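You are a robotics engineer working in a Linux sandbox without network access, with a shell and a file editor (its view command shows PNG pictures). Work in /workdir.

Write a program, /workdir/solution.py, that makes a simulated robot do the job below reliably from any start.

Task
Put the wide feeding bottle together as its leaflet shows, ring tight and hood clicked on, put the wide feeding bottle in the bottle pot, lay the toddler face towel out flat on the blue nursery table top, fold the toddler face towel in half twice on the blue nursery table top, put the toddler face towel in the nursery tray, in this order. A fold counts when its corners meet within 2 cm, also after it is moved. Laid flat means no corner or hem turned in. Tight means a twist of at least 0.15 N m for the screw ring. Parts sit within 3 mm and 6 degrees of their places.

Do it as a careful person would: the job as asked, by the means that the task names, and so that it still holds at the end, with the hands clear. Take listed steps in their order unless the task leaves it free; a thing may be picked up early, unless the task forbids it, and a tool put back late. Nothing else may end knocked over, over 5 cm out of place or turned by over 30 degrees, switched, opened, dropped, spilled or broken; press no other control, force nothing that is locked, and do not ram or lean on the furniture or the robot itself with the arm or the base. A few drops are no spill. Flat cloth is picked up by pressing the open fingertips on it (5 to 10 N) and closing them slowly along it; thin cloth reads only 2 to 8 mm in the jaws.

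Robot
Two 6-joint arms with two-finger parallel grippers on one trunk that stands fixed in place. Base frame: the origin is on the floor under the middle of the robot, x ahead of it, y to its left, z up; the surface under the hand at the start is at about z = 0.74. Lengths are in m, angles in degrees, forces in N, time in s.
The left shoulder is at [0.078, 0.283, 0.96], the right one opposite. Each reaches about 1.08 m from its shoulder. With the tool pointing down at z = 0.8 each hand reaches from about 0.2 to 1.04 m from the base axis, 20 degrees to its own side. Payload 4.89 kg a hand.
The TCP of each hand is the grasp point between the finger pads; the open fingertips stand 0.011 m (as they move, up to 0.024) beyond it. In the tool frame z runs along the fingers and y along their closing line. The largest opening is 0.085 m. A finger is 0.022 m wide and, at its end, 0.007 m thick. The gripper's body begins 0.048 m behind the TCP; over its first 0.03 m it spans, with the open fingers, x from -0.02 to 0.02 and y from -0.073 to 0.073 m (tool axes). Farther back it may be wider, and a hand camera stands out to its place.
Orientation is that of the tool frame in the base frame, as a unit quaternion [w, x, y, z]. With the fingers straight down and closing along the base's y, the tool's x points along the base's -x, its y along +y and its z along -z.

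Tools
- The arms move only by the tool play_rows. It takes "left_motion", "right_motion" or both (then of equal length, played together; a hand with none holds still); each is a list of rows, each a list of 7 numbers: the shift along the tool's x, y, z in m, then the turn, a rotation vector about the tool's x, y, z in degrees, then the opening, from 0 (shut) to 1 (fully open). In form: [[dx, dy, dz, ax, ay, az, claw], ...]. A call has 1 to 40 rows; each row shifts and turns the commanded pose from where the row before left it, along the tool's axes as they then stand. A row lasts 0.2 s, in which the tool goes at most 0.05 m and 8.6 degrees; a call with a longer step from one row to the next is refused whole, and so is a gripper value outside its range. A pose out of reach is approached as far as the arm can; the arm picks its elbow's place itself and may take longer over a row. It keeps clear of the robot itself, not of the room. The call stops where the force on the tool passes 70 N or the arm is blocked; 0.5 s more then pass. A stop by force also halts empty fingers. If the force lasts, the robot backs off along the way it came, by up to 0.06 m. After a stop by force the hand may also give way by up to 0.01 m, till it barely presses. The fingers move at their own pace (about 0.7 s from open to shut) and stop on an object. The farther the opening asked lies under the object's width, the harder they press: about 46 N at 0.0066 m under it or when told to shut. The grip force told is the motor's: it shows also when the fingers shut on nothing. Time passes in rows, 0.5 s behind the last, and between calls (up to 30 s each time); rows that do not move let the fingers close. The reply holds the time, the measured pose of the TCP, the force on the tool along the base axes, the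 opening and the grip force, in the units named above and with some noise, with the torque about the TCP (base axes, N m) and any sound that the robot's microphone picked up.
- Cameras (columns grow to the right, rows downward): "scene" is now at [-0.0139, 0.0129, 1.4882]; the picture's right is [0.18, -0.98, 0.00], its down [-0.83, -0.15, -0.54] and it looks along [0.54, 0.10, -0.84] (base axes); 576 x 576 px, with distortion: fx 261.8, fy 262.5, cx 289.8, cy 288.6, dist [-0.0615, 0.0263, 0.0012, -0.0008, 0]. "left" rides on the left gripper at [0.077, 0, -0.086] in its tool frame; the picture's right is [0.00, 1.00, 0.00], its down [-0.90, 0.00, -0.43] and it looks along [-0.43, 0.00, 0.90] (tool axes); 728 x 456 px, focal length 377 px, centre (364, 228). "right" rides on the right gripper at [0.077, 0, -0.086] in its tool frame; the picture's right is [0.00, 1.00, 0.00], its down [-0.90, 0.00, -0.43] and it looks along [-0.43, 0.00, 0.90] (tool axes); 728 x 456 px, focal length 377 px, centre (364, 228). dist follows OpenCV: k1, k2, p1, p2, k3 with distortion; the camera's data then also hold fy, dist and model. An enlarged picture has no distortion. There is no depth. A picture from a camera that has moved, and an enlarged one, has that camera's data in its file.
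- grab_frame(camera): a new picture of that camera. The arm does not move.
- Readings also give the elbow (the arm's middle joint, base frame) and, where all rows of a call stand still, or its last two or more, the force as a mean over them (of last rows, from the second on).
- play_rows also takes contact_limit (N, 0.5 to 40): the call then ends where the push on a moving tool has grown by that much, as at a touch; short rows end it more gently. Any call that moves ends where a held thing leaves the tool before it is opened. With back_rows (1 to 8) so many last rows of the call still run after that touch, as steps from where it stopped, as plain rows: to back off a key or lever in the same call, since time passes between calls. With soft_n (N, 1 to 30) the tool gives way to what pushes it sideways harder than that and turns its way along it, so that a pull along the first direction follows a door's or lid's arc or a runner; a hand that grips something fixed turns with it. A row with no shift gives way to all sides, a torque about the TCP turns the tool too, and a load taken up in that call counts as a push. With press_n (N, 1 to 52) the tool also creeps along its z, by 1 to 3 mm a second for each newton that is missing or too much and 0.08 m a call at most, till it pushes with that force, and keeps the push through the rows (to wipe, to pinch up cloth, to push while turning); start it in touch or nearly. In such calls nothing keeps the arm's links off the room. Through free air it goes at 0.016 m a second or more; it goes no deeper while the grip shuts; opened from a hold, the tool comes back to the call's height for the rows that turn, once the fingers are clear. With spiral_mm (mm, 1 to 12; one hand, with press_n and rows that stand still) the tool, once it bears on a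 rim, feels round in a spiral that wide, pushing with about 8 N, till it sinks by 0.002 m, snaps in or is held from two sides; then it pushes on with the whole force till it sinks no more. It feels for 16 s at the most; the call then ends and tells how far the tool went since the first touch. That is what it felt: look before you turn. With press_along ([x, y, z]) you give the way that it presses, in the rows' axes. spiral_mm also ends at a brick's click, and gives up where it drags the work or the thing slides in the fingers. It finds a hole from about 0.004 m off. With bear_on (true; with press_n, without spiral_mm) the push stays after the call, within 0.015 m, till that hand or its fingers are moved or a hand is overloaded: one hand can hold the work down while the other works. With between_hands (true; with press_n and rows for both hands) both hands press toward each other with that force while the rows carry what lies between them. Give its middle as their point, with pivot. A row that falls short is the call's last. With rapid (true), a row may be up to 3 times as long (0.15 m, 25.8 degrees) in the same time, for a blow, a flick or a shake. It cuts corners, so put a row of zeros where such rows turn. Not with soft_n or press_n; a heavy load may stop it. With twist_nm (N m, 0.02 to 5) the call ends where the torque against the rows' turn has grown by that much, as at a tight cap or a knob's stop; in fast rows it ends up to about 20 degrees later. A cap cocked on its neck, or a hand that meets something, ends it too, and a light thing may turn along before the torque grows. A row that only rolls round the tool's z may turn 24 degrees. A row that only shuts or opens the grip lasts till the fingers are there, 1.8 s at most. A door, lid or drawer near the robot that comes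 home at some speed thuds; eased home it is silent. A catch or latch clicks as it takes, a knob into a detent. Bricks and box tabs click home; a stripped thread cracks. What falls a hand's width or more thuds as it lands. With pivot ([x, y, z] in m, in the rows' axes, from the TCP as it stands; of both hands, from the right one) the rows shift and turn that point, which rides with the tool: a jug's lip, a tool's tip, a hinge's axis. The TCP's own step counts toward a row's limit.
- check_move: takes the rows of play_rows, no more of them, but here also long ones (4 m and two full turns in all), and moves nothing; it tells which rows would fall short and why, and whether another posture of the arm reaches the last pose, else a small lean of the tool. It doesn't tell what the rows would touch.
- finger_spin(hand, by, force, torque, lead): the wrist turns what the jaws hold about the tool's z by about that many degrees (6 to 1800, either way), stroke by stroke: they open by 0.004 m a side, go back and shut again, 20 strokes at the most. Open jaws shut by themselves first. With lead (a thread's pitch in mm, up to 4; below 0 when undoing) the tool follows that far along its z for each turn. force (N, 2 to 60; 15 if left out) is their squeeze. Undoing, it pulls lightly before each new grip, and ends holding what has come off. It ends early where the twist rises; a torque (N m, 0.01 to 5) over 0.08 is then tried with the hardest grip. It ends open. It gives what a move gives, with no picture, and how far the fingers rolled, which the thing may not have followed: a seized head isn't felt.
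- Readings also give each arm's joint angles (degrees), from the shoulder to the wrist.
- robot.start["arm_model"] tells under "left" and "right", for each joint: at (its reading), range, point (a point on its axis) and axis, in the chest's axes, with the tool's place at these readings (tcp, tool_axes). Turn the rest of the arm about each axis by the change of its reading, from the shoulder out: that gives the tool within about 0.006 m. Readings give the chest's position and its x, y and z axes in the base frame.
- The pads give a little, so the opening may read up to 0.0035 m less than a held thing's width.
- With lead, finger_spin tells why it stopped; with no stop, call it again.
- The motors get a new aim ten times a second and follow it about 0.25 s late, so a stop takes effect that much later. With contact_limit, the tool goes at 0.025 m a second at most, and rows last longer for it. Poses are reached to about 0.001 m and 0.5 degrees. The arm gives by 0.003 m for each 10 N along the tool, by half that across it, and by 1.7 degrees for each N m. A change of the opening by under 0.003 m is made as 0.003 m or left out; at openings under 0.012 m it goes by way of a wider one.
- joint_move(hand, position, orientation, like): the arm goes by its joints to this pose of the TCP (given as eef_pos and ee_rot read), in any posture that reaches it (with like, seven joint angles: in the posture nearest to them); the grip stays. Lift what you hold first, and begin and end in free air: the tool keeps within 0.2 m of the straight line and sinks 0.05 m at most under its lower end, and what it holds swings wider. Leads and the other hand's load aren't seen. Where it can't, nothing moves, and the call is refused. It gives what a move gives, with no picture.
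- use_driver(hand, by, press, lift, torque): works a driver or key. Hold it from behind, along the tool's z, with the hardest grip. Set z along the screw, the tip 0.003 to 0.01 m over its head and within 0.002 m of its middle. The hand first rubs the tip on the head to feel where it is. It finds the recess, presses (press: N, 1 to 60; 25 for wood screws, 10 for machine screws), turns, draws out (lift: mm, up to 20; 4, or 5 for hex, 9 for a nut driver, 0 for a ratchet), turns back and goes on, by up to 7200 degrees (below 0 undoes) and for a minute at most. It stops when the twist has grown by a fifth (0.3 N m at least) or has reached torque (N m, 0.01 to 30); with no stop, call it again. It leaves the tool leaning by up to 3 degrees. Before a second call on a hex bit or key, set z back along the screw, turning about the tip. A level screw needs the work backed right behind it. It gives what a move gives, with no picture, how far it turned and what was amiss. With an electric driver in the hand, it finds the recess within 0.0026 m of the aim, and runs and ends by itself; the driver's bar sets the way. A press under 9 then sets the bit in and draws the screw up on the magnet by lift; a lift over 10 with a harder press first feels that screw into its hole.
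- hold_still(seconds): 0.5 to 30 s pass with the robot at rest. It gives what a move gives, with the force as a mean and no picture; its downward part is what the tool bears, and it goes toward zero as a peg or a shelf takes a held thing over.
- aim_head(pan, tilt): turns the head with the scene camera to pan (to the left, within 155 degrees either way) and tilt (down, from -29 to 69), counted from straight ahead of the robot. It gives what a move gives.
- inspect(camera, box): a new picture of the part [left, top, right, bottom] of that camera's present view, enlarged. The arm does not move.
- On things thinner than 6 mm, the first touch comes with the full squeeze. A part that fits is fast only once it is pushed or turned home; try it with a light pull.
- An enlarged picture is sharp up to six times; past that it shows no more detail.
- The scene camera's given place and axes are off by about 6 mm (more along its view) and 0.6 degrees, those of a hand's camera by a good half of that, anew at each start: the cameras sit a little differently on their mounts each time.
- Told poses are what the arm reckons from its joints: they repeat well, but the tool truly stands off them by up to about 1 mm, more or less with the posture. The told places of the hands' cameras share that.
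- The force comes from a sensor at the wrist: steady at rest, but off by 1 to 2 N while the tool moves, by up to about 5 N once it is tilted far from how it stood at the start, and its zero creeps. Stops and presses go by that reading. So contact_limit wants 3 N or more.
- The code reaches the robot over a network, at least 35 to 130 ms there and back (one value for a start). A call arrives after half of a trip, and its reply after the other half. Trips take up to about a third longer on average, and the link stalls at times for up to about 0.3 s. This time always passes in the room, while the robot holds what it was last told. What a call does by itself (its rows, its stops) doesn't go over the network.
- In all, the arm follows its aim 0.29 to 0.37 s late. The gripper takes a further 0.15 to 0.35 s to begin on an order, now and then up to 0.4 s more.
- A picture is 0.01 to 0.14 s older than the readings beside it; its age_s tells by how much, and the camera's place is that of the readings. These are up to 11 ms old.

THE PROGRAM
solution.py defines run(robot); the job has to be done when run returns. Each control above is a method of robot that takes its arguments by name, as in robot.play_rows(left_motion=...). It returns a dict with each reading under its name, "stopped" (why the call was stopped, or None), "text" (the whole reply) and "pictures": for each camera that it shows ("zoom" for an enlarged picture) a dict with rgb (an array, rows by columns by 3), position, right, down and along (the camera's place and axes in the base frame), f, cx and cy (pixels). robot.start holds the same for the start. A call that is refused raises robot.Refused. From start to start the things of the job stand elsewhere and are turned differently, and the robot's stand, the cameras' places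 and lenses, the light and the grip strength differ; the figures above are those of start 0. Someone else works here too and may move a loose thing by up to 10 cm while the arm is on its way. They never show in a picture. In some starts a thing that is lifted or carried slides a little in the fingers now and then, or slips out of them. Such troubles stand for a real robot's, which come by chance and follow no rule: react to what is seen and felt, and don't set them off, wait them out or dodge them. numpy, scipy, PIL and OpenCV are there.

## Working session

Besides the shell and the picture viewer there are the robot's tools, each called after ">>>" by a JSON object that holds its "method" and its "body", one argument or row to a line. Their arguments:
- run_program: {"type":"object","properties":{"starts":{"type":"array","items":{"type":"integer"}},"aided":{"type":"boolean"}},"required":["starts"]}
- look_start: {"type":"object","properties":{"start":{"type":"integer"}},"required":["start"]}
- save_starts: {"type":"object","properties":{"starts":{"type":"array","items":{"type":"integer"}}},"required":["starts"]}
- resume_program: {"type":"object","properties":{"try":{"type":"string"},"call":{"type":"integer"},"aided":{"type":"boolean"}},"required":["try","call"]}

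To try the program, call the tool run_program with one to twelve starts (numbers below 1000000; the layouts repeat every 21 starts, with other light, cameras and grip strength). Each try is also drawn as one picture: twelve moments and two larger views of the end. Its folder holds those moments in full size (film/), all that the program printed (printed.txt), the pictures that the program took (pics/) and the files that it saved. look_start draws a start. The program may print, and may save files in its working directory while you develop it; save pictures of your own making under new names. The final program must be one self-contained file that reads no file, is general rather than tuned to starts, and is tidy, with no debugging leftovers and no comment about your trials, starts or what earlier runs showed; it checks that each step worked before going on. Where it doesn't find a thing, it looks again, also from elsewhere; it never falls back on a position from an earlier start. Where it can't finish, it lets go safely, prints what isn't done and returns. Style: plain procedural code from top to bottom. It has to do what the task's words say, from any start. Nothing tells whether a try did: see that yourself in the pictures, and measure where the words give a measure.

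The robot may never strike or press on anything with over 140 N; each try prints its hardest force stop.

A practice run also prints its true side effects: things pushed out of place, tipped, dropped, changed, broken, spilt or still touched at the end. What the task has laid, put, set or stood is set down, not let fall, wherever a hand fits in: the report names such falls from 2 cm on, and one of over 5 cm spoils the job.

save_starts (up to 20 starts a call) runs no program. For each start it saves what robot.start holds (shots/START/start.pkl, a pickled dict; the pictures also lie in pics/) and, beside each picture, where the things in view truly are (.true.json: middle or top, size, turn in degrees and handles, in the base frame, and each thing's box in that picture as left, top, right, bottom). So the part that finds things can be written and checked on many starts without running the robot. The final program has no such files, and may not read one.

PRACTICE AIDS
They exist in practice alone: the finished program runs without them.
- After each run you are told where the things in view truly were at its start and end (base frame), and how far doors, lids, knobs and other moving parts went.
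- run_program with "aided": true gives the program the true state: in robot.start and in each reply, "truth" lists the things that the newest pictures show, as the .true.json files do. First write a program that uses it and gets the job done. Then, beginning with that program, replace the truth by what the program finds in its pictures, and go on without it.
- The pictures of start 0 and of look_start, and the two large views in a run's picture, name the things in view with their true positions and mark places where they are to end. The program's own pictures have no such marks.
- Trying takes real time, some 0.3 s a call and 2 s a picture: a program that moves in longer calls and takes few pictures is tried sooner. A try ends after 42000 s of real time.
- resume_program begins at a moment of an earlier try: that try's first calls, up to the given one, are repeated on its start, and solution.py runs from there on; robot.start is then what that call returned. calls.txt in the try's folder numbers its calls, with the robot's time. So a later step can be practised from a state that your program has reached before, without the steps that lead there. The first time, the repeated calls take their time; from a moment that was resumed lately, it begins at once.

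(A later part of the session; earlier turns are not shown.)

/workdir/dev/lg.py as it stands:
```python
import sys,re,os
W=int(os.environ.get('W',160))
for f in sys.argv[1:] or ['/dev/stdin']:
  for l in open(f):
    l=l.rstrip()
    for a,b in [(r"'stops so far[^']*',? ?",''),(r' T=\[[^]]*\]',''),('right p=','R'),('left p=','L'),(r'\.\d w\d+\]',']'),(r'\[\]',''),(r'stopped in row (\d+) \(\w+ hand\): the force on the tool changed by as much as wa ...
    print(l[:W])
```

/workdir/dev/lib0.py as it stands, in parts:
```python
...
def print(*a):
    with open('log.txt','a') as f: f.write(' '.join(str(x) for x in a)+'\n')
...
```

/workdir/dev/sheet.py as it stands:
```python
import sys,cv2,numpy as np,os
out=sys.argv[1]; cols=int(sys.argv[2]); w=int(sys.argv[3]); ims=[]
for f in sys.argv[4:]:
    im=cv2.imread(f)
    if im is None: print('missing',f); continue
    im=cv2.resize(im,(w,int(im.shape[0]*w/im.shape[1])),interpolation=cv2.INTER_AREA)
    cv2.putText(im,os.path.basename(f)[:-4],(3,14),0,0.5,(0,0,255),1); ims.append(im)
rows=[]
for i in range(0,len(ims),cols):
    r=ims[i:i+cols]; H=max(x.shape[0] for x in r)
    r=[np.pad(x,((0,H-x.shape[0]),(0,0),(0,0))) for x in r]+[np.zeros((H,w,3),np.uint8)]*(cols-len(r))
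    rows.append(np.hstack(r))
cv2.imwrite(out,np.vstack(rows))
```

View /tmp/a.png

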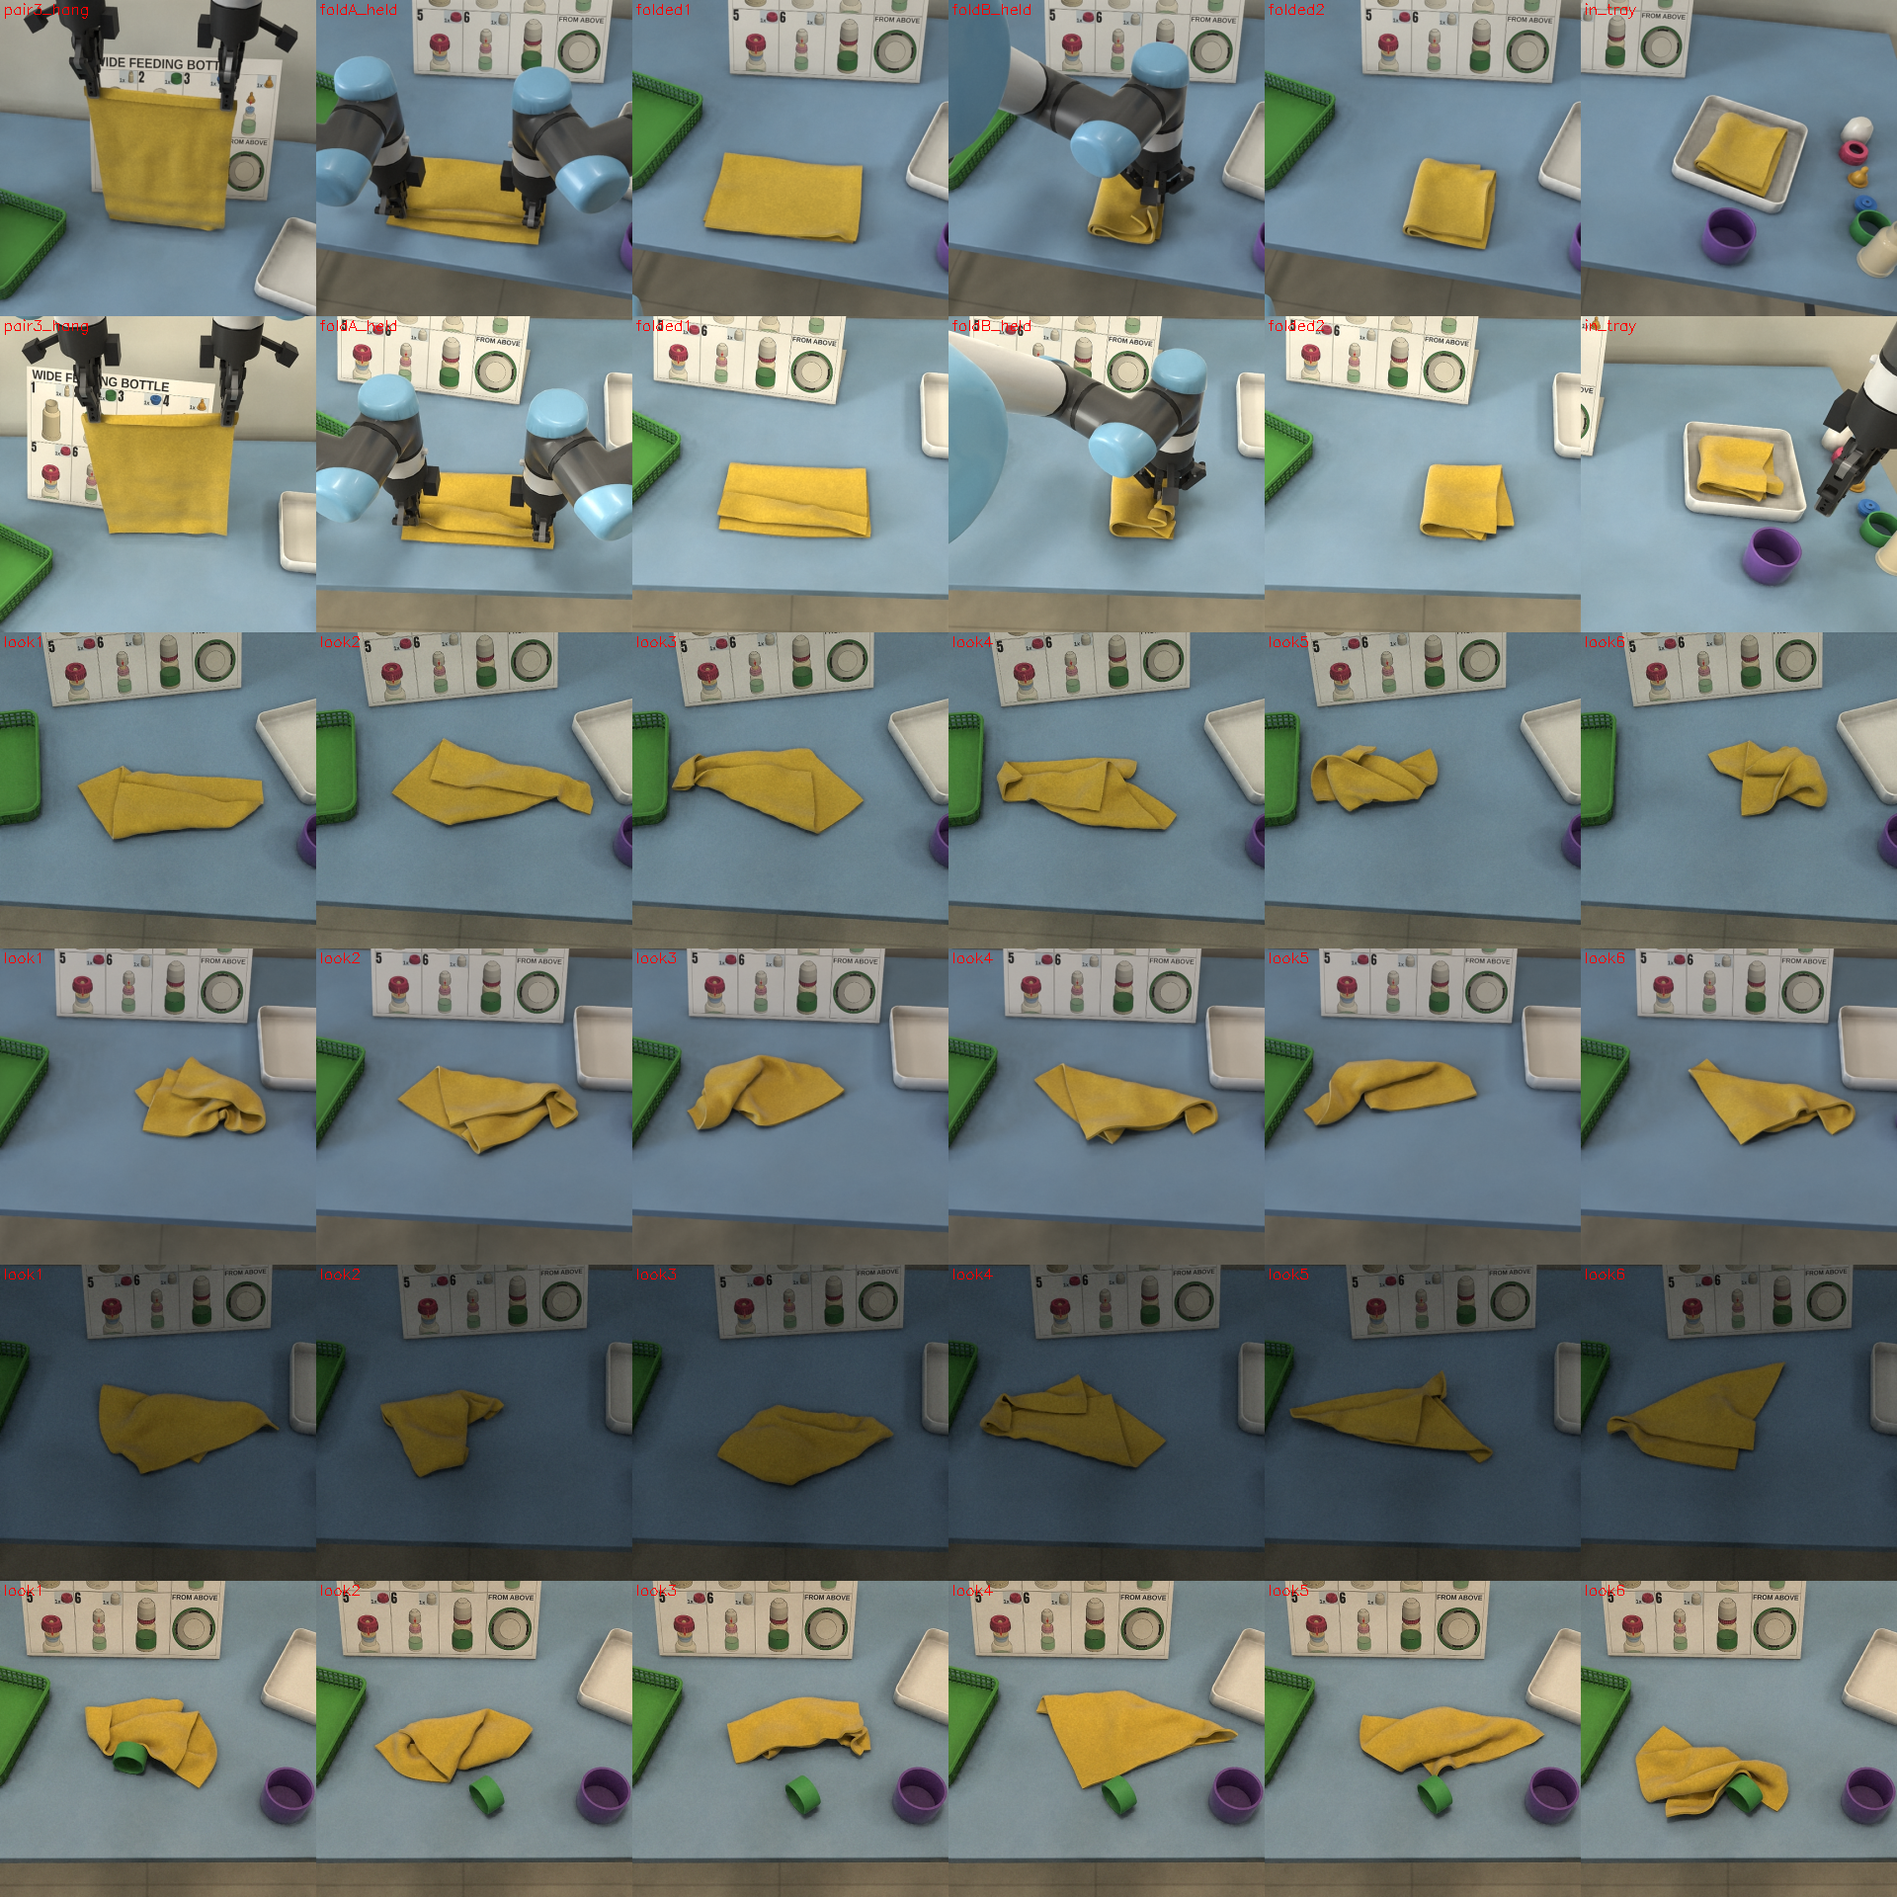

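```bash
cd /workdir
python3 - <<'E'
import pickle,glob,os,numpy as np
for s in (0,6,3):
    fs=[(pickle.load(open(f,'rb')),os.path.basename(f)) for f in glob.glob(f'runs/008_start{s}/*.pkl')]
    fs.sort(key=lambda x:x[0][2]['time']); last={}
    print('==',s)
    for (p,t,S),n in fs[:16]:
        for x in t or []:
            if 'centre' in x and x['name'] in('air vent','amber teat','screw ring','teat hood','bottle pot'):
                if x['name'] in last and np.linalg.norm(np.array(x['centre'][:2])-last[x['name']][0][:2])>0.01: print(x['name'],last[x['name']],'->',x['centre'],x['yaw'],n,S['time'],S['right_eef_pos'])
                last[x['name']]=(x['centre'],x['yaw'],n,S['time'])
E
python3 dev/sheet.py /tmp/a.png 4 480 runs/008_start{6,0}/{vent_above,vent_held}.png
```

```text
== 0
air vent ([0.541, 0.263, 0.75], -76.0, 'vent_above.pkl', 70.0) -> [0.468, 0.259, 0.75] -76.0 vent_held.pkl 78.4 [0.5419, 0.265, 0.7738]
== 6
air vent ([0.571, 0.185, 0.75], 9.0, 'vent_above.pkl', 62.3) -> [0.624, 0.229, 0.75] 6.0 vent_held.pkl 70.0 [0.573, 0.1871, 0.773]
== 3
air vent ([0.403, 0.108, 0.751], 39.0, 'vent_held.pkl', 78.8) -> [0.352, 0.292, 0.868] 79.0 vent_over.pkl 83.9 [0.3508, 0.2923, 0.89]
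```

View /tmp/a.png

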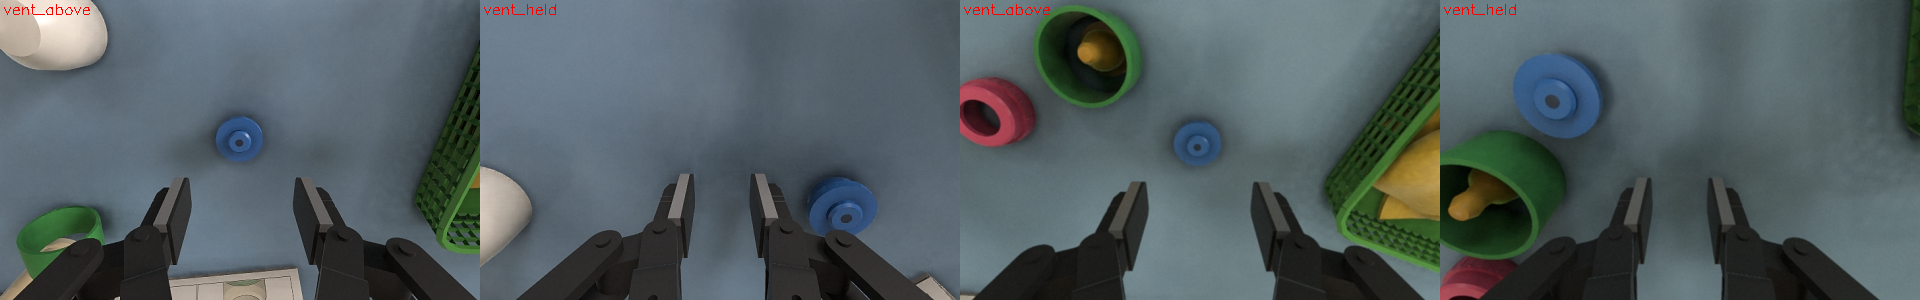

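```bash
cd /workdir && ls && cat dev/lib0.py
```

```text
__pycache__
dev
pics
runs
shots
solution.py
start0
summ.py
import numpy as np, pickle, time, cv2
from PIL import Image
from scipy.spatial.transform import Rotation as Rot

S = {}
def print(*a):
    with open('log.txt','a') as f: f.write(' '.join(str(x) for x in a)+'\n')
TABLE = 0.74

def note(reply):
    S.update({k: v for k, v in reply.items() if k not in ('pictures',)})
    return reply

def Rq(q): return Rot.from_quat([q[1],q[2],q[3],q[0]]).as_matrix()
def pose(h): return np.array(S[h+'_eef_pos'],float), Rq(S[h+'_ee_rot'])
def down(yaw=0., tilt=0., roll=0.):
    return Rot.from_euler('z',yaw,degrees=True).as_matrix()@np.diag([-1.,1,-1])@Rot.from_euler('y',tilt,degrees=True).as_matrix()@Rot.from_euler('x',roll,degrees=True).as_matrix()
def proj(p,X):
    d=np.asarray(X)-p['position']
    x,y=d@p['right']/(d@p['along']),d@p['down']/(d@p['along'])
    if 'dist' in p:
        k1,k2,p1,p2,k3=p['dist'];r=x*x+y*y;g=1+k1*r+k2*r*r
        x,y=x*g+2*p1*x*y+p2*(r+2*x*x),y*g+p1*(r+2*y*y)+2*p2*x*y
    return np.stack([p['cx']+p['f']*x,p['cy']+p.get('fy',p['f'])*y],-1)
CL={'left':1.,'right':1.}
CMD={}
T0=time.time()
def sync(h,rot=False):
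    p,R=pose(h)
    CMD[h]=(p,R if rot or h not in CMD else CMD[h][1])
def rows_for(h,pts,step=0.048,turn=8.4):
    turn=turn*max(1,step/0.048)
    p,R=CMD[h]; out=[]
    for w in pts:
        q=p if w[0] is None else np.array(w[0],float); Q=R if w[1] is None else w[1]
        if len(w)>2 and w[2] is not None: CL[h]=float(np.clip(w[2]/0.085,0,1))
        st=w[3] if len(w)>3 else step
        rv=Rot.from_matrix(R.T@Q).as_rotvec(degrees=True)
        n=int(max(1,np.ceil(np.linalg.norm(q-p)/st),np.ceil(np.linalg.norm(rv)/(23.5 if np.linalg.norm(q-p)<1e-9 and np.abs(rv[:2]).max()<1e-6 else turn))))
        d=(q-p)/n; dR=Rot.from_rotvec(rv/n,degrees=True).as_matrix()
        for i in range(n):
            out.append([*map(float,R.T@d),*map(float,rv/n),CL[h]]); R=R@dR
        p=q
    CMD[h]=(p,R)
    return out
def show(h,tag=''):
    p,R=pose(h)
    extra=[l for l in S['text'].split('\n') if not l.startswith(('left_','right_','chest','head','time','left joints','right joints'))]
    print(f"[{S['time']:.1f} w{time.time()-T0:.0f}] {tag} {h} p={np.round(p,4).tolist()} yaw={np.degrees(np.arctan2(-R[0,1],R[1,1])):.1f} F={S[h+'_contact_force']} T={S[h+'_wrist_torque']} op={S[h+'_opening']} gf={S[h+'_grip_force']} {S.get(h+'_mean force','') if h+'_mean force' in S['text'] else ''} {'STOP' if S['stopped'] else ''} {[e[:300].replace('; the commanded pose now lies on the row','|').split('|')[0] for e in extra]}")
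def play(robot,rows,**kw):
    n=max(len(r) for r in rows.values())
    for h in rows: rows[h]=rows[h]+[[0,0,0,0,0,0,CL[h]]]*(n-len(rows[h]))
    for i in range(0,n,40):
        r=note(robot.play_rows(**{h+'_motion':rows[h][i:i+40] for h in rows},**kw))
        if r['stopped']: break
    for h in rows:
        if (r['stopped'] and np.abs(np.array(rows[h])[:,:6]).max()>0) or 'press_n' in kw or 'soft_n' in kw or (np.abs(np.array(rows[h])[:,:6]).max()>0 and np.linalg.norm(pose(h)[0]-CMD[h][0])>0.003 and np.linalg.norm(S[h+'_contact_force'])<4):
            dr=np.linalg.norm(Rot.from_matrix(pose(h)[1].T@CMD[h][1]).as_rotvec(degrees=True))
            sync(h,dr>1.5)
            if 'press_n' in kw: CMD[h]=(CMD[h][0]+CMD[h][1][:,2]*0.00044*kw['press_n'],CMD[h][1])
    return r
GIVE=1.0
def go(robot,h,*pts,step=0.048,tag='',**kw):
    r=play(robot,{h:rows_for(h,pts,step)},**kw); show(h,tag); return r
def go2(robot,L,Rr,step=0.048,tag='',**kw):
    r=play(robot,{'left':rows_for('left',L,step),'right':rows_for('right',Rr,step)},**kw); show('left',tag); show('right',tag); return r
def grip(robot,h,w,n=1,**kw):
    CL[h]=float(np.clip(w/0.085,0,1))
    r=play(robot,{h:[[0,0,0,0,0,0,CL[h]]]*n},**kw); show(h,'grip'); return r
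def snap(robot,cam,name,box=None):
    r=robot.grab_frame(camera=cam) if box is None else robot.inspect(camera=cam,box=[int(b) for b in box])
    p=r['pictures'][cam if box is None else 'zoom']
    Image.fromarray(p['rgb']).save(name+'.png')
    pickle.dump((p,r.get('truth'),dict(S)),open(name+'.pkl','wb'))
    if 'truth' in r: S['truth']=r['truth']
    return p
def zoom_at(robot,X,name,half=0.1):
    sc=S['scene']; u=proj(sc,X); k=half*sc['f']/((np.array(X)-sc['position'])@sc['along'])
    return snap(robot,'scene',name,[u[0]-k,u[1]-k,u[0]+k,u[1]+k])
def truth(name):
    for t in S['truth']:
        if t['name']==name and 'centre' in t: return t
def begin(robot):
    note(robot.start)
    sync('left'); sync('right')
    for h in CMD:
        R=CMD[h][1]
        if R[2,2]<-0.99999: CMD[h]=(CMD[h][0],down(np.degrees(np.arctan2(-R[0,1],R[1,1]))))
    print('wall',time.strftime('%H:%M:%S'))
    for h in CL: CL[h]=1. if S[h+'_opening']>0.083 else (0. if S[h+'_grip_force']>10 else S[h+'_opening']/0.085)
    S['scene']=robot.start['pictures']['scene'] if 'scene' in robot.start.get('pictures',{}) else snap(robot,'scene','s0')

PARTS=['wide feeding bottle','grip sleeve','air vent','amber teat','screw ring','teat hood']
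def here(h): return CMD[h][0].copy()
def yaw_of(h):
    R=CMD[h][1]; return np.degrees(np.arctan2(-R[0,1],R[1,1]))
def resync(robot,h):
    note(robot.hold_still(seconds=0.5)); sync(h)
def reach(h,p):
    return np.hypot(p[0]-0.06,p[1]-(0.42 if h=='left' else -0.42))
PARK={'left':[0.45,0.55,1.08],'right':[0.45,-0.5,1.08]}
def other(h): return 'left' if h=='right' else 'right'
```

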